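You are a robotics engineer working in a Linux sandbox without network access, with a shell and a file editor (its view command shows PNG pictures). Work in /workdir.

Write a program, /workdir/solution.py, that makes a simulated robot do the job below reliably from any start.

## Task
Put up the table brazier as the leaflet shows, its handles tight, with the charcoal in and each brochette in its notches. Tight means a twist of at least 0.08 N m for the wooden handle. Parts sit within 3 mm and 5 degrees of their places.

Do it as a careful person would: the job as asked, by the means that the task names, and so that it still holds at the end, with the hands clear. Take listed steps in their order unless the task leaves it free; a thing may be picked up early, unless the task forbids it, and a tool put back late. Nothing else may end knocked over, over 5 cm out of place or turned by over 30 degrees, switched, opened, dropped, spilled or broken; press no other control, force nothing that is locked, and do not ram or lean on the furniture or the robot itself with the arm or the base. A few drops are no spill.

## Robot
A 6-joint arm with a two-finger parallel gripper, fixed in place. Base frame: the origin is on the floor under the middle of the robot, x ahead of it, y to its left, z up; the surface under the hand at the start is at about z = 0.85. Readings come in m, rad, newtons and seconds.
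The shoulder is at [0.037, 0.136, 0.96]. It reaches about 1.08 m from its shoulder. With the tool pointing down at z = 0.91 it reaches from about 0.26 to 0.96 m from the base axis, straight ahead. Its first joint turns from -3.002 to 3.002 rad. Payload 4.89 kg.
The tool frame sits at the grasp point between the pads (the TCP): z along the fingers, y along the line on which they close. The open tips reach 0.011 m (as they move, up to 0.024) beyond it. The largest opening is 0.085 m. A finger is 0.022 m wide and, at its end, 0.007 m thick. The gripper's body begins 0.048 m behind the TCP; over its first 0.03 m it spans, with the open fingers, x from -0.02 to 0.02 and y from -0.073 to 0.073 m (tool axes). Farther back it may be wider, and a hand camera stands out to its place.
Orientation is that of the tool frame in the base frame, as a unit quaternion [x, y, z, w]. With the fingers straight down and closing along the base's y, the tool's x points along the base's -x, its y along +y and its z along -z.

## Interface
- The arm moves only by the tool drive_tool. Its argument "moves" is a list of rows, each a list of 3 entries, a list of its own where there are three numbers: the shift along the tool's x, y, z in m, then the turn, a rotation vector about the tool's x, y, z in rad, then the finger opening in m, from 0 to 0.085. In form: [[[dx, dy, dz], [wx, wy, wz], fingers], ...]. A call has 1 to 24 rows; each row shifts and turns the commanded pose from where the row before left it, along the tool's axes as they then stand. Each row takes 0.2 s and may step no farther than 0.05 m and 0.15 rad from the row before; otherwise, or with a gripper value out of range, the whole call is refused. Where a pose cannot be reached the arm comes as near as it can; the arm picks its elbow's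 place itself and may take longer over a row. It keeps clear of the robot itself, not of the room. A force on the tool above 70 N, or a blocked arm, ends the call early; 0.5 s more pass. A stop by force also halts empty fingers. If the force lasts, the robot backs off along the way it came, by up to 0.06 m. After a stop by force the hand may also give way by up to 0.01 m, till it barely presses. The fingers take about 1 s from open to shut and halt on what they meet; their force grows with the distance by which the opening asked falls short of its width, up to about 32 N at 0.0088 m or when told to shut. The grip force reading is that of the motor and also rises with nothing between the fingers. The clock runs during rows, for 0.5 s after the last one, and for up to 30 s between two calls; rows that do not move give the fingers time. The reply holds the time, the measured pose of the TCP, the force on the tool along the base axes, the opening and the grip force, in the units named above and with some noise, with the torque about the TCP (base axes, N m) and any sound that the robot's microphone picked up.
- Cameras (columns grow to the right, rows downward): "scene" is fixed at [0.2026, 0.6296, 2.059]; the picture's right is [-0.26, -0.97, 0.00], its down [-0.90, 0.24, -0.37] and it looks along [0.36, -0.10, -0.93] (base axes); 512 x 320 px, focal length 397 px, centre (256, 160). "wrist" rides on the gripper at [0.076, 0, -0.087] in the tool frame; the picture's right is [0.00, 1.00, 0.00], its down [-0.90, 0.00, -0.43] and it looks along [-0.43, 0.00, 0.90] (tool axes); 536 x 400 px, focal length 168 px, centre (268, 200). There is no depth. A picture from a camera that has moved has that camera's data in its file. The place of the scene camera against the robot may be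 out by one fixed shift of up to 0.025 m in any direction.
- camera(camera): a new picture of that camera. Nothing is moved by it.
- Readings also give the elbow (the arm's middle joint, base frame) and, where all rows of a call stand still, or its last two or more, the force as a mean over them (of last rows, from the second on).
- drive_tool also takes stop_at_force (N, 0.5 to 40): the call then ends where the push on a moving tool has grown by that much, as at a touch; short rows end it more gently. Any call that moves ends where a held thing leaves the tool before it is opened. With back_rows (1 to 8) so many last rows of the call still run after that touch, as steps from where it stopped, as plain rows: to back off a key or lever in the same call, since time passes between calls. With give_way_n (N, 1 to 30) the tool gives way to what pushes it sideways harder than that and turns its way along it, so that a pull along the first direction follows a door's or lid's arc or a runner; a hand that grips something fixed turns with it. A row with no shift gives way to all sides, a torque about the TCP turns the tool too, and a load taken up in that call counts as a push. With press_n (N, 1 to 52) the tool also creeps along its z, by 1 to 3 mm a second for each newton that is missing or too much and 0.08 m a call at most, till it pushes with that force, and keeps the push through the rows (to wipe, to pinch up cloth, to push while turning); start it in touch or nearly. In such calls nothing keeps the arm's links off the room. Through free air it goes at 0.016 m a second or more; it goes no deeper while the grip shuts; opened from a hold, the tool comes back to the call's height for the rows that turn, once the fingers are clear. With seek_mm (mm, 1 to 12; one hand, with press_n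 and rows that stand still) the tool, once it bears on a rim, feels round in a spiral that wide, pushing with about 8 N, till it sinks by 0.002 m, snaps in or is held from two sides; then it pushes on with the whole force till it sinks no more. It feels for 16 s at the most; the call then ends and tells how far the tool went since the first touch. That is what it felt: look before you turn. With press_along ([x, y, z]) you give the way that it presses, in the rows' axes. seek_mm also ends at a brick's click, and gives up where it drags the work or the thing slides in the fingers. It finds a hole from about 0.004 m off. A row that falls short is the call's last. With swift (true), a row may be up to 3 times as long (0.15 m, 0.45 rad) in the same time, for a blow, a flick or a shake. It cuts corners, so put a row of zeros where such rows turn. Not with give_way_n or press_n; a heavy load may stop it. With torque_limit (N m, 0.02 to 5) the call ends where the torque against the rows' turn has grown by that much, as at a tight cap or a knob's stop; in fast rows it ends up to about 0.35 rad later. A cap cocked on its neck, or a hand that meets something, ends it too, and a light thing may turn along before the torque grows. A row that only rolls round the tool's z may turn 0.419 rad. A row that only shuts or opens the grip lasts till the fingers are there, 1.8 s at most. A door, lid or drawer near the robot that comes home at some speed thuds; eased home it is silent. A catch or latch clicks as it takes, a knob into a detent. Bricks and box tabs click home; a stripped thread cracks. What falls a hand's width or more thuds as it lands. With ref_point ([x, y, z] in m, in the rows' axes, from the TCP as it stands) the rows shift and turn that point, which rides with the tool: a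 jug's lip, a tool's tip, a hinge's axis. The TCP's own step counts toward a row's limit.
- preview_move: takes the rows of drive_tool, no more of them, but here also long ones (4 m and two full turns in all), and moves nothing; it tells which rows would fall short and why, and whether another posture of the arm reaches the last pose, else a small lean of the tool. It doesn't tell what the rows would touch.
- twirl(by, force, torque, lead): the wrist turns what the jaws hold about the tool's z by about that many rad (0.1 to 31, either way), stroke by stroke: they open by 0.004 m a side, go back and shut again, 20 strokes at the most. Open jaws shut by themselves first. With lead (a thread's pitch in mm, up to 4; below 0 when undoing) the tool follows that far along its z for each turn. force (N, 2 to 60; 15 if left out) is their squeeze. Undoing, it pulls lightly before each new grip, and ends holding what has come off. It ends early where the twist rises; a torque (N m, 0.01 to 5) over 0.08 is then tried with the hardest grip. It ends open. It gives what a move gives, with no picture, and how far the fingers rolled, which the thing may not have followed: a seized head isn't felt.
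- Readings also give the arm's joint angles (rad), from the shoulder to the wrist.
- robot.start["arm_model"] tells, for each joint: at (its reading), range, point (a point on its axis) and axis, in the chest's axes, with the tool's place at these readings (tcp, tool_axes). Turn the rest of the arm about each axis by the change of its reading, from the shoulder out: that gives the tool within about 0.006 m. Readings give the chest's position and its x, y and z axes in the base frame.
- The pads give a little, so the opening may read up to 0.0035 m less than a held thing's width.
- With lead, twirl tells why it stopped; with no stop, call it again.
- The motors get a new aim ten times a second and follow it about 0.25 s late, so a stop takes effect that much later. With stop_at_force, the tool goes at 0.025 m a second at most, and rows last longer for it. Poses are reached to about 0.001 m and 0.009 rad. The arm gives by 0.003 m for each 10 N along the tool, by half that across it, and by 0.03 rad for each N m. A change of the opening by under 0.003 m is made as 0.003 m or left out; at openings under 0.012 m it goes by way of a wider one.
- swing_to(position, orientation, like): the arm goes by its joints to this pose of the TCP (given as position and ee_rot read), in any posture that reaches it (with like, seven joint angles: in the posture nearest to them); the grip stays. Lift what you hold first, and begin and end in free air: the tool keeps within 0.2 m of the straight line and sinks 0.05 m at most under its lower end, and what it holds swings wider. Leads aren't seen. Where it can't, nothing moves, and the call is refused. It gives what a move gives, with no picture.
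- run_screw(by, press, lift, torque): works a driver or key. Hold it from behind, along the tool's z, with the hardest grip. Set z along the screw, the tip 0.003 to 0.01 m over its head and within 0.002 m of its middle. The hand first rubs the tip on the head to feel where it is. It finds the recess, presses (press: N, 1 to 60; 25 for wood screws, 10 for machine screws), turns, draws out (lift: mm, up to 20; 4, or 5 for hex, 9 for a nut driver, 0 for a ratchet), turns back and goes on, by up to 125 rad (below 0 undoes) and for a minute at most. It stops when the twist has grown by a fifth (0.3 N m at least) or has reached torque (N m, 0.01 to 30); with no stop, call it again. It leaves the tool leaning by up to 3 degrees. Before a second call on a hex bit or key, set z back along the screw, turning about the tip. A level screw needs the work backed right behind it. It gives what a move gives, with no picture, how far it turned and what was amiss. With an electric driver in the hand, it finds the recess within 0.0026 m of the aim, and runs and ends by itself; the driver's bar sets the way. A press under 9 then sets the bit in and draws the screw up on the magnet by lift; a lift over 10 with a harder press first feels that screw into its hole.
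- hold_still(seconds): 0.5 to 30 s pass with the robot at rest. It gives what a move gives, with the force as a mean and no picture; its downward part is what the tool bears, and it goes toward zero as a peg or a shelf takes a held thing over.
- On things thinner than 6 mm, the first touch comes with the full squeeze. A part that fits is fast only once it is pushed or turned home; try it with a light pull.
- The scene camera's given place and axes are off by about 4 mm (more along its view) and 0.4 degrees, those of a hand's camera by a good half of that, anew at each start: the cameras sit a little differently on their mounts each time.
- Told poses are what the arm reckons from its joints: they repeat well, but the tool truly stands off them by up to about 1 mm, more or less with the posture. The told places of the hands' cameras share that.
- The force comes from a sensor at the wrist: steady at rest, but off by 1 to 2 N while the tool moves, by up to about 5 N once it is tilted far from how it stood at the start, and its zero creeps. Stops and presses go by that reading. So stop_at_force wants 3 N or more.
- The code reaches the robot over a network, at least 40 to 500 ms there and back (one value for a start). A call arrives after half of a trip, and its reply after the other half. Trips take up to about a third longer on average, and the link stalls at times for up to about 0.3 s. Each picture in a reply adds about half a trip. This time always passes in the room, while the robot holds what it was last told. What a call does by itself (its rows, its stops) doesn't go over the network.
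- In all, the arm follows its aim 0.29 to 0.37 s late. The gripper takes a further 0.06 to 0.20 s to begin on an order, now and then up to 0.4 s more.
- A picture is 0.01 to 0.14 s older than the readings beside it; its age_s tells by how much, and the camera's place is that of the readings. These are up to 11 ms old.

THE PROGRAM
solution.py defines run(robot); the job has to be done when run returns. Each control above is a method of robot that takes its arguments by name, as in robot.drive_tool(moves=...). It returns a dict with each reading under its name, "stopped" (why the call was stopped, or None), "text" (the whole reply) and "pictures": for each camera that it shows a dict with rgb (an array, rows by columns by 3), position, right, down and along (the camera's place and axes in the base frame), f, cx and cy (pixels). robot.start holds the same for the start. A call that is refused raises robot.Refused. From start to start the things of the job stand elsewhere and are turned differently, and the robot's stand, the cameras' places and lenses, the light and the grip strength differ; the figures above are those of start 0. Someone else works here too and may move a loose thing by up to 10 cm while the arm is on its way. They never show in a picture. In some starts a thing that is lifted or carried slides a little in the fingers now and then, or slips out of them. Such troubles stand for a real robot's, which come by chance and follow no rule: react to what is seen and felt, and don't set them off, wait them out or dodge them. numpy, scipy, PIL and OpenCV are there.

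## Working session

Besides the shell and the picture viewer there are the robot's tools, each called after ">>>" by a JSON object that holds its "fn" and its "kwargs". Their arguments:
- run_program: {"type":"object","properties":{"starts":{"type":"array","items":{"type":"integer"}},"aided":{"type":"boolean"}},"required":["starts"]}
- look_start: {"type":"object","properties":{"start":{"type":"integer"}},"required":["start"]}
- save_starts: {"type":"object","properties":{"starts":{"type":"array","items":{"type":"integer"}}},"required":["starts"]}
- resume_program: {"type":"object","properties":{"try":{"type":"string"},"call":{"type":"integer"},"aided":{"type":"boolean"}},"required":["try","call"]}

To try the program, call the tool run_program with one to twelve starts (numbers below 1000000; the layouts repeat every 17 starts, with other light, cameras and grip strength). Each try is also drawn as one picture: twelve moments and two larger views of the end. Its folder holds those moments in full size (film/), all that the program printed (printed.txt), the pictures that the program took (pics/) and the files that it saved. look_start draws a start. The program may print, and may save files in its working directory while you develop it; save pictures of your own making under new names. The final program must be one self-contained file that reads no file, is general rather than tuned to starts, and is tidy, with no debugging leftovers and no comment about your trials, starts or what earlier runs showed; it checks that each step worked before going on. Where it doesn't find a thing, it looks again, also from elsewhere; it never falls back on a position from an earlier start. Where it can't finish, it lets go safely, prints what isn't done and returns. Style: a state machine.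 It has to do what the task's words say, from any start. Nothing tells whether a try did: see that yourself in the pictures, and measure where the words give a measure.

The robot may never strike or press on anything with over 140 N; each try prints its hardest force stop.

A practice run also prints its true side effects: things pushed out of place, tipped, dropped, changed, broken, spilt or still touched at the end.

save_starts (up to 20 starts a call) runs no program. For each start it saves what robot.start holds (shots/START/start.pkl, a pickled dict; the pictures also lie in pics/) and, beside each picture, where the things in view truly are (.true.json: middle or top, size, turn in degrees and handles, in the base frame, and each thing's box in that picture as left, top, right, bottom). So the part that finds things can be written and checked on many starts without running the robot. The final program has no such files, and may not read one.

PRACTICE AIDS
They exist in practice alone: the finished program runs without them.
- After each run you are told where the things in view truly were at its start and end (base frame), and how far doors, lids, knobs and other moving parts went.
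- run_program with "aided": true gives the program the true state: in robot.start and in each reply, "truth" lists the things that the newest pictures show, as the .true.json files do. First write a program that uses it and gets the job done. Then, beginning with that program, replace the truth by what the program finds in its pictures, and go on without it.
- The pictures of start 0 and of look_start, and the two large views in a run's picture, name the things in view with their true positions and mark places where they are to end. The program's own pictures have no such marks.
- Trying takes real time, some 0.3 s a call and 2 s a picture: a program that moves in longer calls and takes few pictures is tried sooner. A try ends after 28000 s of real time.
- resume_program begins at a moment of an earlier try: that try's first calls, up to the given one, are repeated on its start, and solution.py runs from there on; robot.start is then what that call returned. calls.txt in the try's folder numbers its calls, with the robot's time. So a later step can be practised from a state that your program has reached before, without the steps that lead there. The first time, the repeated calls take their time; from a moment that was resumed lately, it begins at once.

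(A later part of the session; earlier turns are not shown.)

```bash
cd /workdir && cat src/60_arm.py src/70_site.py
```

```text
# ---------------------------------------------------------------- the arm

class Chain:
    """The arm's kinematics, elbow up. A posture holds base, shoulder and elbow angles,
    then the pitch, roll and spin of the tool against the plane of the arm."""

    BALL = lathe([(1000, 0), (700, -700), (0, -1000)], sides=8)[:17]

    def __init__(self, start):
        model = start["arm_model"]
        points, axes = np.array(model["point"]), unit(model["axis"])
        side = axes[1]

        def length(first, second):
            link = points[second] - points[first]
            return norm(link - (link @ side) * side)

        self.foot = points[0] + start["chest position"]
        self.upper, self.fore = length(1, 3), length(3, 4)
        self.sideways = (points[5] - points[0]) @ side
        self.wrist = (points[5] - points[6]) @ axes[5]
        self.flange = norm(model["tcp"] - points[5] + self.wrist * axes[5])
        self.last_spin = model["range"][6][1] - 0.06

    def joints(self, posture):
        """Places of the elbow and of the three wrist joints, and the pose of the tool."""
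        base, shoulder, elbow, pitch, roll, spin = posture
        plane = pose(self.foot) @ turn(EZ, base)
        first = self.upper * np.array([math.sin(shoulder), 0, math.cos(shoulder)])
        second = first + self.fore * np.array([math.sin(shoulder + elbow), 0, math.cos(shoulder + elbow)])
        third = second + self.sideways * EY
        head = plane @ pose(third) @ turn(EY, pitch) @ shift(x=self.wrist)
        tool = head @ turn(EX, roll) @ turn(EZ, spin) @ DOWNWARD @ shift(z=self.flange)
        return np.vstack([carry(plane, [first, second, third]), head[:3, 3]]), tool

    def tool(self, posture):
        return self.joints(posture)[1]

    def solve(self, tool, least_bend=0.2):
        """The posture that puts the tool at this pose, or None."""
        x, y, z = tool[:3, 3] - self.flange * tool[:3, 2] - self.foot
        radius = math.hypot(x, y)
        if radius < 0.3:
            return None
        base = math.atan2(y, x) - math.asin(self.sideways / radius)
        axes = (turn(EZ, -base) @ tool @ DOWNWARD)[:3, :3]
        pitch, roll = math.atan2(axes[0, 2], axes[2, 2]), -math.asin(np.clip(axes[1, 2], -1, 1))
        spin = math.atan2(axes[1, 0], axes[1, 1])
        out = math.sqrt(radius ** 2 - self.sideways ** 2) - self.wrist * math.cos(pitch)
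        up = z + self.wrist * math.sin(pitch)
        bend = (out ** 2 + up ** 2 - self.upper ** 2 - self.fore ** 2) / (2 * self.upper * self.fore)
        if not -0.85 < bend < math.cos(least_bend) or abs(spin) > self.last_spin or abs(roll) > 1.25:
            return None
        elbow = math.acos(bend)
        shoulder = math.atan2(out, up) - math.atan2(self.fore * math.sin(elbow), self.upper + self.fore * bend)
        return np.array([base, shoulder, elbow, pitch, roll, spin]) if shoulder + elbow - pitch > -1.05 else None

    def body(self, posture):
        """Points on the underside of the forearm and the wrist."""
        (elbow, first, second, third), tool = self.joints(posture)
        centres = [first + share * (elbow - first) for share in (0, 0.15, 0.3, 0.5)]
        centres += [(first + second) / 2, second, second + 0.3 * (second - third), third, third - 0.04 * tool[:3, 2]]
        return (np.array(centres)[:, None] + 0.052 * self.BALL).reshape(-1, 3)


class Arm:
    """Drives the robot along poses and keeps its latest readings."""

    MOST_ROWS = 24
    LEAST_STEP = np.repeat((1 * MM, 0.5 * DEG), 3)

    def __init__(self, robot):
        self.robot = robot
        self.chain = Chain(robot.start)
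        self.read(robot.start)
        self.aim = self.tool
        self.opening = min(self.width, WIDE_OPEN)
        self.correction = HOME

    def read(self, reply):
        self.reply = reply
        self.tool = pose(reply["position"], Rotation.from_quat(reply["ee_rot"]).as_matrix())
        self.width = reply["width"]
        self.force = np.array(reply.get("mean force", reply["ft_force"]))

    def drive(self, poses, **options):
        """Runs one row for each pose; tells whether the call went through to its end."""
        steps = [between(a, b) for a, b in zip([self.aim] + poses, poses)]
        rows = [[step[:3].tolist(), step[3:].tolist(), float(self.opening)] for step in steps]
        self.read(self.robot.drive_tool(moves=rows, **options))
        error = between(poses[-1], self.tool)
        arrived = not self.reply["stopped"] and norm(error[:3]) < 5 * MM and norm(error[3:]) < 0.05
        travelled = norm(np.sum(steps, axis=0)[:3]) > 0.06
        self.aim = blend(poses[-1], self.tool, 0.3 * travelled) if arrived else self.tool
        return arrived

    def follow(self, path, stride, **options):
        """Goes through the poses in rows of the stride at most, starting and stopping gently."""
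        path = [self.aim] + list(path)
        steps = np.array([between(a, b) for a, b in zip(path, path[1:])])
        costs = np.maximum(norm(steps[:, :3]) / stride, norm(steps[:, 3:]) / min(4.5 * stride, 0.14))
        marks = np.r_[0, np.cumsum(costs + 1e-6)]
        calls = math.ceil(marks[-1] / (self.MOST_ROWS - 4))
        count = math.ceil(marks[-1] / calls) + 4
        ease = np.cumsum(np.minimum(np.minimum(np.arange(1, count + 1), np.arange(count, 0, -1)), 3))
        for call in range(calls):
            places = np.interp((call + ease / ease[-1]) / calls * marks[-1], marks, np.arange(len(path)))
            starts = np.minimum(places.astype(int), len(path) - 2)
            if not self.drive([blend(path[k], path[k + 1], at - k) for k, at in zip(starts, places)], **options):
                return False
        return True

    def trim(self, goal):
        """Takes out what the readings show is left between the tool and the goal, in the arm's least steps."""
        for _ in range(2):
            step = np.trunc(between(self.tool, goal) / self.LEAST_STEP * 1.7).clip(-1, 1) * self.LEAST_STEP
            if step.any():
                self.drive([self.aim @ nudge(step)])

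    def feel(self, goal, force, stride=2 * MM):
        """Goes slowly to the goal; tells whether it got there without a touch."""
        return self.follow([goal], stride, stop_at_force=force)

    def grip(self, opening):
        """Sets the fingers and waits for them."""
        if abs(opening - self.opening) > 0.5 * MM:
            self.opening = float(np.clip(opening, 0, WIDE_OPEN))
            self.drive([self.aim] * 3)

    def twirl(self, **options):
        """Turns what the fingers hold; they end open."""
        self.read(self.robot.twirl(**options))
        self.aim, self.opening = self.tool, self.width

    def look(self):
        picture = self.robot.camera(camera="wrist")["pictures"]["wrist"]
        return View(picture, self.correction, Thing(hand(self.width, whole=False), self.tool))


class Route:
    """Finds ways for the hand, and for what it holds, through a room."""

    MARGIN = 11 * MM

    def __init__(self, chain, room, opening, load=None):
        self.chain = chain
        self.room = room
        self.points = hand(opening).skin
        if load is not None:
            self.points = np.vstack([self.points, carry(load.pose, load.shape.skin)])
        self.droop = np.outer((np.arange(len(self.points)) >= len(hand(opening).skin)) * norm(self.points), -0.06 * EZ)

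    def clearance(self, posture):
        points = carry(self.chain.tool(posture), self.points) + self.droop
        return self.room.clearance(np.vstack([points, self.chain.body(posture)]))

    def straight(self, start, goal, least_bend=0.1):
        """Postures along the straight line between two poses of the tool, or None."""
        step = between(start, goal)
        count = 1 + int(max(norm(step[:3]) / (6 * MM), norm(step[3:]) / 0.04))
        postures = [self.chain.solve(start @ nudge(step * k / count), least_bend) for k in range(count + 1)]
        if any(posture is None for posture in postures) or np.abs(np.diff(postures, axis=0)).max() > 1:
            return None
        return postures

    @staticmethod
    def swing(start, goal):
        count = 2 + int(np.abs(goal - start) @ (0.8, 0.8, 0.5, 0.25, 0.25, 0.12) / (14 * MM))
        return list(np.linspace(start, goal, count))

    def lifts(self, tool):
        """Ways up from a pose, lowest first; they draw in toward the robot where the reach ends."""
        inward = unit((self.chain.foot - tool[:3, 3]) * (1, 1, 0))
        found = []
        for height in (0, 0.025, 0.05, 0.08, 0.12, 0.17, 0.25):
            for draw in np.array((0, 0.2, 0.4, 0.7, 1.2)) * height:
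                way = self.straight(tool, pose(height * EZ + draw * inward) @ tool)
                if way:
                    found.append((height, way))
                    break
        return found

    def plan(self, start, goal):
        """Legs of tool poses that lead from the start to the goal clear of everything, or None."""
        ends = [self.chain.solve(tool, 0.02) for tool in (start, goal)]
        if any(posture is None for posture in ends):
            return None
        slack = [min(self.clearance(posture), self.MARGIN) - 1.6 * MM for posture in ends]

        def clear(postures):
            for posture in postures[1::3] + postures[2::3] + postures[::3]:
                tool = self.chain.tool(posture)
                away = [norm(tool[:2, 3] - end[:2, 3]) + 0.2 * abs(tool[2, 3] - end[2, 3]) for end in (start, goal)]
                if self.clearance(posture) < min(self.MARGIN, *(room + 0.2 * far for room, far in zip(slack, away))):
                    return False
            return True

        ups, downs = ([(0, [posture])] + [lift for lift in self.lifts(tool)[1:] if clear(lift[1])]
                      for tool, posture in zip((start, goal), ends))
        for (_, up), (_, down) in sorted(itertools.product(ups, downs), key=lambda pair: pair[0][0] + pair[1][0]):
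            middle = (up[-1] + down[-1]) / 2
            for vias in ([], [middle + (0, -0.15, 0.15, 0, 0, 0)], [middle + (0, -0.45, 0.55, 0, 0, 0)]):
                stops = [up[-1], *vias, down[-1]]
                swings = [self.swing(a, b) for a, b in zip(stops, stops[1:])]
                if all(clear(swing) for swing in swings):
                    legs = [leg for leg in (up, *swings, down[::-1]) if len(leg) > 1]
                    return [[self.chain.tool(posture) for posture in leg[1:]] for leg in legs]
        return None


# ---------------------------------------------------------------- the work place as it is known

LEAST_MERIT = 0.42
SURE_MERIT = 0.5
DROOP = 0.8  # radians for each metre by which a part's middle lies beside the pads
LEVEL = belief((1, 1, 0.4), (0.05, 0.05, 0.2))
UNSEEN = Shape([box((-280, 120), (-520, 650), (-12, 65))])


def grid(centre, xs, ys, step):
    """Points on a level grid round a pose, along its own axes."""
    return carry(centre, [(x, y, 0) for x in np.arange(xs[0], xs[1] + step / 2, step)
                          for y in np.arange(ys[0], ys[1] + step / 2, step)])


class Site:
    """The board, the frame and the parts that have been found."""

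    def __init__(self, board_pose):
        self.board = Thing(BOARD, board_pose)
        self.frame = Thing(FRAME, raised(board_pose, FRAME_HEIGHT))
        self.parts = []
        self.surveys = 0
        self.white = np.zeros(3)

    def things(self, without=None):
        return [thing for thing in (Thing(FITTINGS, self.board.pose), self.frame, *self.parts) if thing is not without]

    def room(self, without=None):
        around = [CLUTTER] if self.surveys else [CLUTTER, UNSEEN]
        return Room(self.board, [Thing(shape, self.board.pose) for shape in around] + self.things(without))

    def lay(self, frame_pose):
        self.frame.pose = frame_pose
        self.board.pose = raised(frame_pose, -FRAME_HEIGHT)

    def undone(self):
        return [step for step in range(len(STEPS)) if not any(part.step == step for part in self.parts)]

    def bearer(self, step):
        """The thing that a step's part sits on, and the pose in which the leaflet has that thing."""
        if STEPS[step].kind is not CHARCOAL:
            return self.frame, self.frame.pose
        grate = next(part for part in self.parts if part.kind is FIRE_GRATE)
        nominal = [self.frame.pose @ STEPS[grate.step].seat @ twin for twin in FIRE_GRATE.twins]
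        return grate, min(nominal, key=lambda at: norm(between(grate.pose, at)[3:]))

    def seat(self, step):
        bearer, nominal = self.bearer(step)
        return bearer.pose @ inverse(nominal) @ self.frame.pose @ STEPS[step].seat

    def on_stud(self, part):
        return any(part.misfit(self.frame.pose @ step.seat)[0] < 0.01 for step in STEPS if step.kind is KNOB)

    def drift(self, thing, view):
        """The small shift by which a view shows a level thing off its known pose."""
        return fit(thing.shape, thing.pose, [view], self.things(thing), LEVEL, (3, 2, 1.5)) @ inverse(thing.pose)

    def register(self, views):
        """Takes the arm's small errors out of views that show the frame."""
        for view in views:
            view.camera = inverse(self.drift(self.frame, view)) @ view.camera
        return views

    def find_frame(self, views, reach):
        """Looks for the frame near its supposed pose; tells whether it is there."""
        rests = [pose(axes=self.frame.pose[:3, :3]) @ turn(EZ, yaw * DEG) for yaw in range(-6, 7, 2)]
        ground = grid(self.board.pose, (-reach, reach), (-reach, reach), 3 * MM)
        for _, at in scan(FRAME, [], rests, [Sweep(view, self.white) for view in views], ground)[:3]:
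            at = fit(FRAME, at, views, (), belief(8, (0.02, 0.02, 3)))
            if support(FRAME, at, views) > 0.4:
                self.lay(at)
                return True
        return False

    def take_white(self, views):
        """Takes the table's colour from the strip in front of the board."""
        strip = grid(raised(self.board.pose, -BOARD_THICKNESS), (-0.25, -0.14), (-0.4, 0.4), 0.02)
        seen = [view.sample(view.image, view.pixels(strip)[0][None])[0][view.sees(strip)] for view in views]
        self.white = np.median(tints(np.vstack(seen)), axis=0)

    def merit(self, kind, at, views, others):
        """How well the views bear out a part of this kind at this pose, from 0 to 1."""
        shares = []
        for points, colour in kind.paint:
            points = carry(at, points)
            seen = [view.sample(view.image, view.pixels(points)[0][None])[0][view.sees(points, others)] for view in views]
            if len(np.vstack(seen)):
                shares.append(likeness(tints(np.vstack(seen)) - self.white, colour).mean())
        return support(kind.shape, at, views, others) * min(1, 1.5 * min(shares, default=0))

    def refine(self, kind, starts, views, others, room):
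        """The best fit from several starting poses that rests on something, with its merit."""
        best = 0.0, starts[0]
        for start in starts:
            at = fit(kind.shape, start, views, others, belief(6, 12))
            heights = room.above(carry(at, kind.shape.skin))
            if heights.min() < 7 * MM and np.percentile(heights, 25) > -4 * MM:
                best = max(best, (self.merit(kind, at, views, others), at), key=lambda item: item[0])
        return best

    def measure(self, part, views, seat=None):
        """Fits a part anew in close views; returns the merit. It is taken to stand level on what is
        under it, or in the seat that it was put in, unless the views speak against that."""
        kind, room, others, starts = part.kind, self.room(part), self.things(part), [part.pose]
        if kind is CHARCOAL:
            starts += [pose(part.middle, tilt[:3, :3]) for tilt in leans((15, 40, 90), 8)]
        merit, at = self.refine(kind, starts, views, others, room)
        at = min((at @ twin for twin in kind.twins), key=lambda twin: round(-twin[2, 2], 3))
        if seat is not None:
            seat = min((seat @ twin for twin in kind.twins), key=lambda twin: norm(between(twin, at)[3:]))
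        elif angle_between(at[:3, 2], EZ) < 10 * DEG:
            seat = raised(upright(at), -room.above(carry(upright(at), kind.shape.skin)).min())
        if seat is not None:
            firmness = belief((3, 3, 0.2), (0.1, 0.1, 2), pose(axes=seat[:3, :3].T))
            level = fit(kind.shape, seat, views, others, firmness, (4, 2.5, 1.5))
            if self.merit(kind, level, views, others) > merit - 0.07:
                merit, at = max(merit, self.merit(kind, level, views, others)), level
        if merit > LEAST_MERIT:
            part.pose = at
        return merit

    def confirm(self, part, view, earlier):
        """Tells whether a last view shows the part where the earlier ones did, and adds it to the fit."""
        others = self.things(part)
        at = fit(part.shape, part.pose, [view], others, belief(2, 2), (3, 2, 1.5))
        if norm(carry(at, part.shape.middle) - part.middle) > 3 * MM or self.merit(part.kind, at, [view], others) < 0.3:
            return False
        part.pose = fit(part.shape, part.pose, [view, *earlier], others, belief(2, 0.1), (2, 1.5))
        return True

    def held(self, part, taken, width, view):
        """The part's pose against the tool as a view shows it, given that at the grip. It droops where its weight
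        hangs beside the pads. It may have sunk or swung between them, which a plate seen on edge does not show."""
        tool, others = view.gripper.pose, self.things(part)
        pads = shift(z=fingertip(width) - 7 * MM) @ turn(EY, math.atan2(-tool[2, 0], -tool[2, 2]))
        grasp = inverse(taken) @ pads
        droop = DROOP * carry(taken, part.shape.middle)[1]
        guesses = [(0.2, 0, 0, 0.2, 0.1)]
        if np.ptp(carry(taken, part.shape.corners)[:, 1]) > 5 * MM:
            guesses += [(0.08, sunk, 0, 2.5, 0.3) for sunk in (4, 8)]
            guesses += [(-0.002 * abs(swing), sunk, swing, 2, 3) for sunk in (0, 4) for swing in (-22, -14, -6, 6, 14, 22)]
        best = 0.0, taken
        for trust, sunk, swing, loose_z, loose_swing in guesses:
            start = tool @ pads @ nudge((0, 0, sunk * MM, droop, swing * DEG, 0)) @ inverse(grasp)
            firmness = belief((0.2, 0.6, loose_z), (0.05 + 0.5 * abs(droop) / DEG, loose_swing, 0.02), grasp)
            at = fit(part.shape, start, [view], others, firmness, (4, 2.5, 1.5))
            best = max(best, (support(part.shape, at, [view], others) + trust, inverse(tool) @ at), key=lambda item: item[0])
        return best[1]

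    def follow(self, thing, views):
        """Fits a level thing anew that may have been nudged."""
        thing.pose = fit(thing.shape, thing.pose, views, self.things(thing), LEVEL, (3, 2, 1.5))

    def audit(self, views):
        """Forgets the loose parts that the views do not show where they were."""
        for part in [part for part in self.parts if part.step is None]:
            near, others = nearest_views(views, part.middle), self.things(part)
            at = fit(part.shape, part.pose, near, others, belief(2, 2), (3, 2, 1.5))
            if self.merit(part.kind, at, near, others) < LEAST_MERIT:
                self.parts.remove(part)

    def missing(self, kind):
        return kind.count - sum(part.kind is kind for part in self.parts)

    def admit(self, kind, rated, least):
        """Takes the best of the rated poses for missing parts of the kind, where there is room for them."""
        for merit, at in sorted(rated, key=lambda item: -item[0]):
            part = Part(kind, at)
            if merit > least and self.missing(kind) and not any(overlap(part, other) for other in self.parts):
                self.parts.append(part)

    def find(self, kind, views, area):
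        """Looks in the views for the missing parts of a kind: in the board's holders, then all over the area."""
        if not self.missing(kind):
            return
        room = self.room()

        def rate(starts):
            return self.refine(kind, starts, nearest_views(views, carry(starts[0], kind.shape.middle)), self.things(), room)

        self.admit(kind, [rate([self.board.pose @ home]) for home in kind.homes], SURE_MERIT)
        if self.missing(kind):
            sweeps = [Sweep(view, self.white) for view in views]
            for sweep, thing in itertools.product(sweeps, self.things()):
                sweep.cover(thing)
            rests = [pose(axes=self.board.pose[:3, :3]) @ rest for rest in kind.attitudes]
            peaks = scan(kind.shape, kind.paint, rests, sweeps, room.ground(area))[:2 * self.missing(kind) + 5]
            self.admit(kind, [rate([at, room.settle(kind.shape, at)]) for _, at in peaks], LEAST_MERIT)


def upright(at):
    """The pose set plumb."""
    return pose(at[:3, 3], turn(np.cross(at[:3, 2], EZ), angle_between(at[:3, 2], EZ))[:3, :3] @ at[:3, :3])


def nearest_views(views, point, count=4):
    showing = [view for view in views if view.sees(point[None])[0]] or views
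    return sorted(showing, key=lambda view: norm(view.eye - point))[:count]


def overlap(first, second):
    """Whether two things reach well into each other."""
    if norm(first.middle - second.middle) > first.shape.radius + second.shape.radius:
        return False
    depths = second.shape.depth(carry(inverse(second.pose) @ first.pose, first.shape.skin))
    return depths.max() > 4 * MM or (depths > -3 * MM).mean() > 0.6


def leans(angles, count):
    return [HOME] + [turn(spin[:3, 0], angle * DEG) for angle in angles for spin in spins(count)]


def viewpoints(route, opening, now, points, distance, earlier, yaw):
    """Tool poses that show the points well and from other sides than the earlier eyes, best first."""
    chain, target = route.chain, points.mean(0)
    posture_now = chain.solve(now, 0.02)
    exposed = route.room.above(points) > -1 * MM
    options = []
    for spin, lean, bearing in itertools.product(spins(12), leans((22, 40), 8), ((0, -0.3), (-0.4, -0.2), (0.4, -0.2), (0, -0.05))):
        tool = lean @ spin @ DOWNWARD
        camera = tool @ CAMERA_MOUNT
        way = camera[:3, :3] @ unit((*bearing, 1))
        for stretch in (1, 1.3, 1.7):
            eye = target - stretch * distance * way
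            tool[:3, 3] = eye - camera[:3, 3]
            posture = chain.solve(tool, 0.25)
            if posture is not None:
                slant = angle_between(way, -EZ)
                cost = 3 * (stretch - 1) + 0.6 * angle_between(lean[:3, 2], EZ) + 3 * max(slant - 0.25 - 0.3 * bool(earlier), 0)
                cost += sum(4 * max(0.7 - angle_between(way, target - other), 0) for other in earlier)
                cost += 0.1 * abs(posture[5]) + (0.2 * abs(posture[5] - posture_now[5]) if posture_now is not None else 0)
                cost += 2 * angle_between(spin[:3, 0], turn(EZ, yaw)[:3, 0]) if yaw is not None else 0
                options.append((cost, tool, posture))
                break
    gripper, rated = hand(opening, whole=False), []
    for cost, tool, posture in sorted(options, key=lambda option: option[0]):
        if len(rated) >= 3 and cost > rated[2][0]:
            break
        if route.clearance(posture) > 0.018:
            local = carry(inverse(tool @ CAMERA_MOUNT), points)
            seen = (np.abs(local[:, :2]) < local[:, 2:] * (1.4, 1.1)).all(1)
            seen &= ~gripper.hides(CAMERA_MOUNT[:3, 3], carry(inverse(tool), points), 2 * MM)
            seen &= route.room.in_sight(carry(tool, CAMERA_MOUNT[:3, 3]), points) | ~exposed
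            rated = sorted(rated + [(cost + 5 * (1 - seen.mean()), tool)], key=lambda option: option[0])
    return [tool for _, tool in rated[:3]]
```

```bash
cd /workdir && cat src/80_plan.py src/90_job.py
```

```text
# ---------------------------------------------------------------- choosing grasps

APPROACH = 0.036
Stand = collections.namedtuple("Stand", "cost at tool opening lift")
Plan = collections.namedtuple("Plan", "cost grasp pick place final")


def backed_off(tool, distance=APPROACH):
    return tool @ shift(z=-distance)


class Planner:
    """Chooses how to take a part and how to set it down, in a room that holds everything else."""

    def __init__(self, chain, room, kind):
        self.chain = chain
        self.room = room
        self.kind = kind

    def lift(self, at, clearance):
        """How far straight up the part has to be from this pose to be clear of what is round it."""
        points = carry(at, self.kind.shape.skin)
        heights = np.arange(14, 75, 3) * MM
        return next((h for h in heights if self.room.clearance(points + h * EZ) >= clearance), heights[-1])

    def stand(self, at, grasp, slacks, lift):
        """How the hand can come with open fingers to a grasp on the part at this pose, and rise from it; or None."""
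        tool, width = at @ grasp.tool, grasp.width
        slant = angle_between(tool[:3, 2], -EZ)
        postures = [self.chain.solve(at, 0.14) for at in (tool, backed_off(tool), raised(tool, lift))] if slant < 1.1 else [None]
        if any(posture is None for posture in postures) or np.ptp(postures, axis=0)[5] > 1:
            return None
        cost = slant + 0.3 * abs(postures[0][5]) + 3 * abs(tool[2, 1]) + 4 * max(0.4 - min(p[2] for p in postures), 0)
        best = None
        for rank, slack in enumerate(slacks):
            points = hand(width + slack).skin
            tips = points[:, 2] > fingertip(width + slack) - 6 * MM
            clear = [self.room.clearance(carry(tool, points[tips])) + 2.5 * MM,
                     self.room.clearance(np.vstack([carry(tool, points[~tips]), self.chain.body(postures[0])]))]
            if min(clear) > 3.5 * MM:
                clear += [self.room.clearance(carry(backed_off(tool, share * APPROACH), points)) for share in (0.3, 0.65, 1)]
            if min(clear) > 2.5 * MM and len(clear) > 2:
                option = Stand(cost + 0.5 * rank + 0.3 * max(8 - min(clear) / MM, 0), at, tool, width + slack, lift)
                best = option if best is None or option.cost < best.cost else best
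        return best

    def best_stand(self, at, grasp, slacks, lift):
        """The cheapest stand over the ways round that the part may be."""
        options = [self.stand(at @ twin, grasp, slacks, lift) for twin in self.kind.twins]
        return min(filter(None, options), key=lambda option: option.cost, default=None)

    def taking(self, at, grasp):
        return self.best_stand(at, grasp, (14 * MM, 8 * MM), self.lift(at, 2.5 * MM))

    def setting(self, at, grasp):
        return self.best_stand(at, grasp, (max(8 * MM, 13 * MM - grasp.width),), self.lift(at, 8 * MM))

    def direct(self, at, target, final, picks):
        """The cheapest plan that brings the part from its pose to the target in one go, or None."""
        best = None
        for index, grasp in sorted(enumerate(self.kind.grasps), key=lambda item: item[1].cost):
            if best and grasp.cost > best.cost:
                break
            if final and self.kind is KNOB and angle_between(grasp.tool[:3, 2], -EZ) > 10 * DEG:
                continue
            if index not in picks:
                picks[index] = self.taking(at, grasp)
            place = picks[index] and self.setting(target, grasp)
            if place:
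                cost = grasp.cost + picks[index].cost + place.cost
                best = Plan(cost, grasp, picks[index], place, final) if not best or cost < best.cost else best
        return best

    def resting_places(self, rest, near):
        """A few poses on the bare table in front of the board where the part could rest, nearest first."""
        shape = self.kind.shape
        axes = (self.room.origin @ rest)[:3, :3]
        table = raised(self.room.origin, -BOARD_THICKNESS - carry(rest, shape.corners)[:, 2].min())
        points = grid(table, (-0.29, -0.17), (-0.45, 0.45), 0.03)
        taken = np.zeros((0, 3))
        for point in points[np.argsort(norm(points - near))]:
            under = carry(pose(point, axes), shape.skin)
            under[:, 2] = self.room.origin[2, 3] + 0.012 - BOARD_THICKNESS
            free = all(self.room.clearance(under + 0.025 * way) > 0.0119 for way in (EX, -EX, EY, -EY))
            if free and len(taken) < 8 and (norm(taken - point) > 0.07).all():
                taken = np.vstack([taken, point])
                yield pose(point, axes)

    def plan(self, at, seat, rests):
        """A plan that seats the part, or else one that leaves it on the table in one of the rests,
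        from where it can be brought on by way of the rests before that one; or None."""
        picks = {}
        best = self.direct(at, seat, True, picks)
        for count, rest in enumerate(rests if best is None or best.cost > 7 else ()):
            for place in self.resting_places(rest, at[:3, 3]):
                first = self.direct(at, place, False, picks)
                second = first and self.plan(place, seat, rests[:count])
                if second and (best is None or max(first.cost, second.cost) + 1.5 < best.cost):
                    return first
        return best


# ---------------------------------------------------------------- the job

FREE_STRIDE, LADEN_STRIDE, NEAR_STRIDE = 0.045, 0.028, 0.008
TOUCH = 4  # newtons
TWIST = 0.2  # newton metres
PITCH = 1.25  # millimetres
MOST_SETBACKS = 8
SURVEYS = (((-0.13, 0.04), (-0.42, -0.21, 0, 0.22, 0.46), 0.26, 0),
           ((-0.25, -0.08, 0.1), (-0.5, -0.3, -0.1, 0.1, 0.3, 0.52), 0.22, 2.6),
           ((-0.22, -0.04, 0.13), (-0.45, -0.27, -0.09, 0.09, 0.27, 0.45), 0.2, -1.5))


class Setback(Exception):
    """Something did not go as planned."""


class Lost(Setback):
    """A part is not where it should be."""


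State = enum.Enum("State", "LOCATE CALIBRATE SURVEY CHOOSE SEARCH EXAMINE PICK CARRY SET TIGHTEN RELEASE CHECK "
                           "RECOVER REVIEW FINISH DONE")


class Job:
    """The state machine; each state has a method of its name that returns the next state."""

    def __init__(self, robot):
        self.robot = robot
        self.arm = Arm(robot)
        self.home = self.arm.tool
        self.site = None
        self.step = None
        self.part = None
        self.plan = None
        self.taken = None
        self.hold = None
        self.views = []
        self.reviewed = []
        self.setbacks = collections.Counter()

    # ------------------------------------------------------------ moving and looking

    def route(self):
        if self.hold is None:
            return Route(self.arm.chain, self.site.room(), self.arm.opening)
        return Route(self.arm.chain, self.site.room(self.part), self.arm.width, Thing(self.part.shape, self.hold))

    def move(self, path, stride, **options):
        if not self.arm.follow(path, stride, **options):
            raise Setback(f"the arm did not get through ({self.arm.reply['stopped'] or 'out of reach'})")

    def travel(self, tools):
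        """Goes round everything to the first of the tool poses that can be reached; tells if there was one."""
        route = self.route()
        legs = next(filter(None, (route.plan(self.arm.aim, tool) for tool in tools)), [])
        for leg in legs:
            self.move(leg, FREE_STRIDE if self.hold is None else LADEN_STRIDE)
        return bool(legs)

    def look_at(self, points, distance, earlier=(), yaw=None):
        """A list with a view of the points from a new side, or an empty one if there is no way to get it."""
        eyes = [view.eye for view in earlier]
        tools = viewpoints(self.route(), self.arm.opening, self.arm.aim, points, distance, eyes, yaw)
        return [self.arm.look()] if self.travel(tools) else []

    def look_over(self, at, xs, ys, distance=0.26, yaw=0):
        """Views from above of patches of the table, along the axes of a pose on the board."""
        patches = [grid(at @ shift(x, y, 0.01), (-0.08, 0.08), (-0.12, 0.12), 0.04)
                   for k, x in enumerate(xs) for y in ys[::(-1) ** k]]
        return [view for patch in patches for view in self.look_at(patch, distance, yaw=yaw)]

    def study(self, part, earlier=()):
        """Two close views of a part, each from a new side."""
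        points = carry(part.pose, part.shape.skin)
        views = []
        for _ in range(2):
            views += self.look_at(points[::max(1, len(points) // 60)], 0.135 + 0.35 * part.shape.radius, [*earlier, *views])
        if not views:
            raise Setback(f"there is no view of the {part.kind.name}")
        return views

    # ------------------------------------------------------------ getting to know the work place

    def locate(self):
        """Finds the board in the scene picture, then the frame with the hand camera."""
        self.arm.grip(WIDE_OPEN)
        scene = View(self.robot.camera(camera="scene")["pictures"]["scene"])
        for _, guess in board_guesses(scene)[:2]:
            self.site = Site(guess)
            self.views = self.look_over(guess, (-0.03,), (-0.08, 0.08))
            if self.views and self.site.find_frame(self.views, 0.06):
                return State.CALIBRATE
        raise Setback("the frame is not to be seen")

    def calibrate(self):
        """Fits the frame and the camera's mount together; a touch on the frame's floor gives the height."""
        arm, frame, views = self.arm, self.site.frame, self.views
        for y, yaw in ((-0.07, 0), (-0.07, 2.2), (0.07, 0.4), (0.07, -1.8)):
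            views += self.look_at(grid(frame.pose @ shift(0, y, 0.002), (-0.05, 0.05), (-0.08, 0.08), 0.02), 0.17, yaw=yaw)
        self.site.lay(fit(FRAME, frame.pose, views, (), belief(10, (0.02, 0.02, 3)), recalibrate=True))
        arm.grip(0.03)
        touch = frame.pose @ shift(-0.02, -0.02, fingertip(arm.opening)) @ DOWNWARD
        if not self.travel([raised(touch, 0.015)]) or arm.feel(raised(touch, -0.015), TOUCH, 1 * MM):
            raise Setback("the frame's floor was not felt")
        rise = arm.tool[2, 3] - fingertip(arm.width) - frame.pose[2, 3]
        self.move([raised(touch, 0.05)], LADEN_STRIDE)
        for view in views:
            view.camera = view.camera @ inverse(CAMERA_MOUNT) @ shift(z=-rise) @ CAMERA_MOUNT
        firmness = belief((10, 10, 0.05), (0.02, 0.02, 3))
        self.site.lay(fit(FRAME, raised(frame.pose, rise), views, (), firmness, recalibrate=True))
        arm.correction = inverse(views[0].told) @ views[0].camera
        return State.SURVEY

    def survey(self):
        """Looks over the whole board and the table round it for the loose parts, each time from elsewhere."""
        site = self.site
        self.arm.grip(WIDE_OPEN)
        xs, ys, distance, yaw = SURVEYS[site.surveys % len(SURVEYS)]
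        views = self.look_over(site.board.pose, xs, ys, distance, yaw)
        site.surveys += 1
        site.take_white(views)
        site.audit(views)
        for kind in KINDS:
            site.find(kind, views, grid(site.board.pose, (-0.36, 0.24), (-0.62, 0.68), 4 * MM))
        return State.CHOOSE

    def search(self):
        """Looks for a part round where it was last, and else all over the table."""
        site, lost = self.site, self.part
        if lost is None:
            return State.SURVEY
        site.parts.remove(lost)
        self.part = None
        self.arm.grip(WIDE_OPEN)
        around = pose((*lost.middle[:2], site.board.pose[2, 3]), site.board.pose[:3, :3])
        views = self.look_over(around, (-0.07, 0.07), (-0.08, 0.08), 0.22)
        site.find(lost.kind, views, grid(around, (-0.17, 0.17), (-0.17, 0.17), 4 * MM))
        return State.SURVEY if site.missing(lost.kind) else State.CHOOSE

    # ------------------------------------------------------------ one part after the other

    def choose(self):
        """Takes the first step that is not done, and the handiest part for it."""
        self.step = next(iter(self.site.undone()), None)
        if self.step is None:
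            return State.REVIEW
        seat, kind = self.site.seat(self.step), STEPS[self.step].kind

        def effort(part):
            distance, angle = part.misfit(seat)
            return distance > 0.025, part.setbacks, kind.round and angle > 0.3, distance

        self.part = min((part for part in self.site.parts if part.kind is kind and part.step is None), key=effort, default=None)
        if self.part is None:
            raise Lost(f"one {kind.name} is missing")
        return State.EXAMINE

    def examine(self):
        """Measures how the part lies and plans what to do with it."""
        part, seat = self.part, self.site.seat(self.step)
        self.views = self.study(part)
        if self.site.measure(part, self.views, seat if part.misfit(seat)[0] < 6 * MM else None) < LEAST_MERIT:
            raise Lost(f"the {part.kind.name} is not where it was")
        self.plan = Planner(self.arm.chain, self.site.room(part), part.kind).plan(part.pose, seat, part.kind.rests)
        if self.plan is None:
            raise Setback(f"there is no way to take the {part.kind.name}")
        return State.PICK

    def pick(self):
        """Comes up to the part, makes sure that it is still there, grips it and lifts it."""
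        arm, part, grasp, stand = self.arm, self.part, self.plan.grasp, self.plan.pick
        part.pose = stand.at
        arm.grip(stand.opening)
        if not self.travel([backed_off(stand.tool)]):
            raise Setback(f"there is no way to the {part.kind.name}")
        if not self.site.confirm(part, arm.look(), self.views):
            raise Setback(f"the {part.kind.name} has been moved")
        tool = part.pose @ grasp.tool
        self.move([backed_off(tool, 0.8 * APPROACH), tool], 3 * MM, stop_at_force=7)
        arm.trim(tool)
        self.hold = self.taken = nudge(between(arm.tool, tool) * (1, 0, 1, 0, 1, 0)) @ inverse(grasp.tool)
        arm.grip(max(grasp.width - part.kind.squeeze, 0))
        self.check_grip()
        if part.kind is KNOB and self.site.on_stud(part):
            arm.twirl(by=-28, lead=-PITCH)
            arm.grip(0)
        self.move([raised(arm.aim, stand.lift + 6 * MM)], NEAR_STRIDE)
        return State.CARRY

    def holding(self):
        width = self.plan.grasp.width
        return max(width - 4.5 * MM, self.arm.opening + 1.2 * MM) < self.arm.width < width + 2.5 * MM

    def check_grip(self):
        if not self.holding():
            raise Setback(f"the {self.part.kind.name} is not in the fingers")

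    def sight(self):
        """Looks at the part in the fingers and corrects the hold; returns where the part has to go."""
        self.check_grip()
        site, view, place = self.site, self.arm.look(), self.plan.place.at
        self.hold = site.held(self.part, self.taken, self.arm.width, view)
        self.part.pose = self.arm.tool @ self.hold
        return site.drift(site.bearer(self.step)[0], view) @ place if self.plan.final else place

    def carry(self):
        """Brings the part over its place."""
        self.sight()
        place = self.plan.place
        if not self.travel([raised(place.at, place.lift + 10 * MM) @ inverse(self.hold)]):
            raise Setback(f"there is no way to carry the {self.part.kind.name}")
        return State.SET

    def lower(self, target):
        """Lines the held part up over the target and lowers it till it rests; returns how high it stays."""
        arm, seated = self.arm, target @ inverse(self.hold)
        self.move([raised(seated, self.plan.place.lift)], NEAR_STRIDE)
        arm.trim(raised(seated, self.plan.place.lift))
        if arm.feel(raised(arm.aim, seated[2, 3] + 10 * MM - arm.tool[2, 3]), TOUCH, 3 * MM):
            arm.trim(raised(seated, 10 * MM))
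        arm.feel(raised(arm.aim, seated[2, 3] - 1.5 * MM - arm.tool[2, 3]), TOUCH, 1 * MM)
        self.check_grip()
        return arm.tool[2, 3] - seated[2, 3]

    def set(self):
        """Sets the part down; if it catches on the way, lifts it and looks at it again."""
        arm, part = self.arm, self.part
        for _ in range(3):
            target = self.sight()
            height = self.lower(target)
            if height < part.kind.snag or not self.plan.final:
                part.pose = target
                return State.TIGHTEN if part.kind is KNOB and self.plan.final else State.RELEASE
            self.move([raised(arm.aim, self.plan.place.lift + 10 * MM - height)], NEAR_STRIDE)
        raise Setback(f"the {part.kind.name} does not go into its place")

    def tighten(self):
        """Screws the handle down until its twist holds."""
        arm = self.arm
        for _ in range(3):
            arm.twirl(by=25, torque=TWIST, lead=PITCH)
            if "torque asked" in (arm.reply["stopped"] or ""):
                return State.RELEASE
        self.hold = None
        raise Setback("the handle does not get tight")

    def release(self):
        """Opens the fingers and draws them back."""
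        arm = self.arm
        arm.grip(max(self.plan.place.opening, arm.opening))
        self.hold = None
        self.move([backed_off(arm.aim)], NEAR_STRIDE)
        return State.CHECK if self.plan.final else State.EXAMINE

    def check(self):
        """Looks whether the part has stayed in its place; a doubt is settled by more views."""
        site, part, views = self.site, self.part, []
        bearer = site.bearer(self.step)[0]
        for least in (SURE_MERIT, LEAST_MERIT):
            views += site.register(self.study(part, views))
            if bearer is not site.frame:
                site.follow(bearer, views)
            merit = site.measure(part, views, site.seat(self.step))
            distance, angle = part.misfit(site.seat(self.step))
            if merit > least and distance < min(part.kind.leeway + 0.3 * MM * part.setbacks, 2.6 * MM) and angle < 4.3 * DEG:
                part.step = self.step
                return State.CHOOSE
        if merit < LEAST_MERIT:
            raise Lost(f"the {part.kind.name} is gone from its place")
        raise Setback(f"the {part.kind.name} is off its place by {distance / MM:.1f} mm and {angle / DEG:.1f} degrees")

    # ------------------------------------------------------------ trouble, and the end

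    def setback(self, state, trouble):
        """Counts a setback and picks the state that deals with it."""
        if state is State.FINISH:
            return State.DONE
        self.setbacks[self.step] += 1
        if self.part:
            self.part.setbacks += 1
        if self.setbacks[self.step] > MOST_SETBACKS:
            return State.FINISH
        if self.step is None:
            return State.LOCATE if state is State.CALIBRATE else state
        return State.SEARCH if isinstance(trouble, Lost) else State.RECOVER

    def recover(self):
        """Puts back what the hand still holds, or else gets the hand clear."""
        arm, part = self.arm, self.part
        if self.hold is not None and self.holding():
            if self.plan.place is not self.plan.pick:
                self.plan = self.plan._replace(place=self.plan.pick, final=False)
                self.move([raised(arm.aim, 0.02)], NEAR_STRIDE)
                return State.CARRY
            self.put_down()
        dropped = self.hold is not None
        if dropped:
            part.pose = arm.tool @ self.hold
            arm.grip(self.plan.pick.opening)
            self.hold = None
        self.withdraw()
        if dropped:
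            return State.SEARCH
        return State.CHOOSE if self.setbacks[self.step] % 3 else State.SURVEY

    def put_down(self):
        """Lowers what is held where it is, until it rests."""
        points = carry(self.arm.tool @ self.hold, self.part.shape.skin)
        self.arm.feel(raised(self.arm.aim, -self.site.room(self.part).above(points).min() - 1 * MM), TOUCH, 3 * MM)

    def withdraw(self):
        """Draws the hand back if it is close to anything."""
        if self.site.room().clearance(carry(self.arm.tool, hand(self.arm.width).skin)) < 12 * MM:
            self.arm.follow([backed_off(self.arm.aim)], NEAR_STRIDE)

    def review(self):
        """Looks over the finished brazier; a brochette that seems to have moved is checked anew."""
        site = self.site
        self.arm.grip(WIDE_OPEN)
        views = site.register(self.look_over(site.frame.pose, (-0.03,), (-0.06, 0.06), 0.22))
        for part in [part for part in site.parts if part.kind in BROCHETTES and part not in self.reviewed]:
            seat = site.seat(part.step)
            if site.measure(part, views, seat) < LEAST_MERIT or part.misfit(seat)[0] > 2.4 * MM:
                self.reviewed.append(part)
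                self.part, self.step, part.step = part, part.step, None
                return State.CHECK
        return State.FINISH

    def finish(self):
        """Lets go, takes the hand away and tells what is not done."""
        if self.hold is not None:
            self.put_down()
            self.arm.grip(self.plan.place.opening)
            self.hold = None
        undone = self.site.undone() if self.site else range(len(STEPS))
        print("not done: " + ", ".join(STEPS[step].kind.name for step in undone) if undone else "the brazier is put up")
        if self.site:
            self.withdraw()
            self.travel([raised(self.arm.aim, 0.08), self.home])
        return State.DONE


def run(robot):
    job = Job(robot)
    state = State.LOCATE
    while state is not State.DONE:
        try:
            state = getattr(job, state.name.lower())()
        except (Setback, robot.Refused) as trouble:
            print(f"{state.name.lower()}: {trouble}")
            state = job.setback(state, trouble)
```

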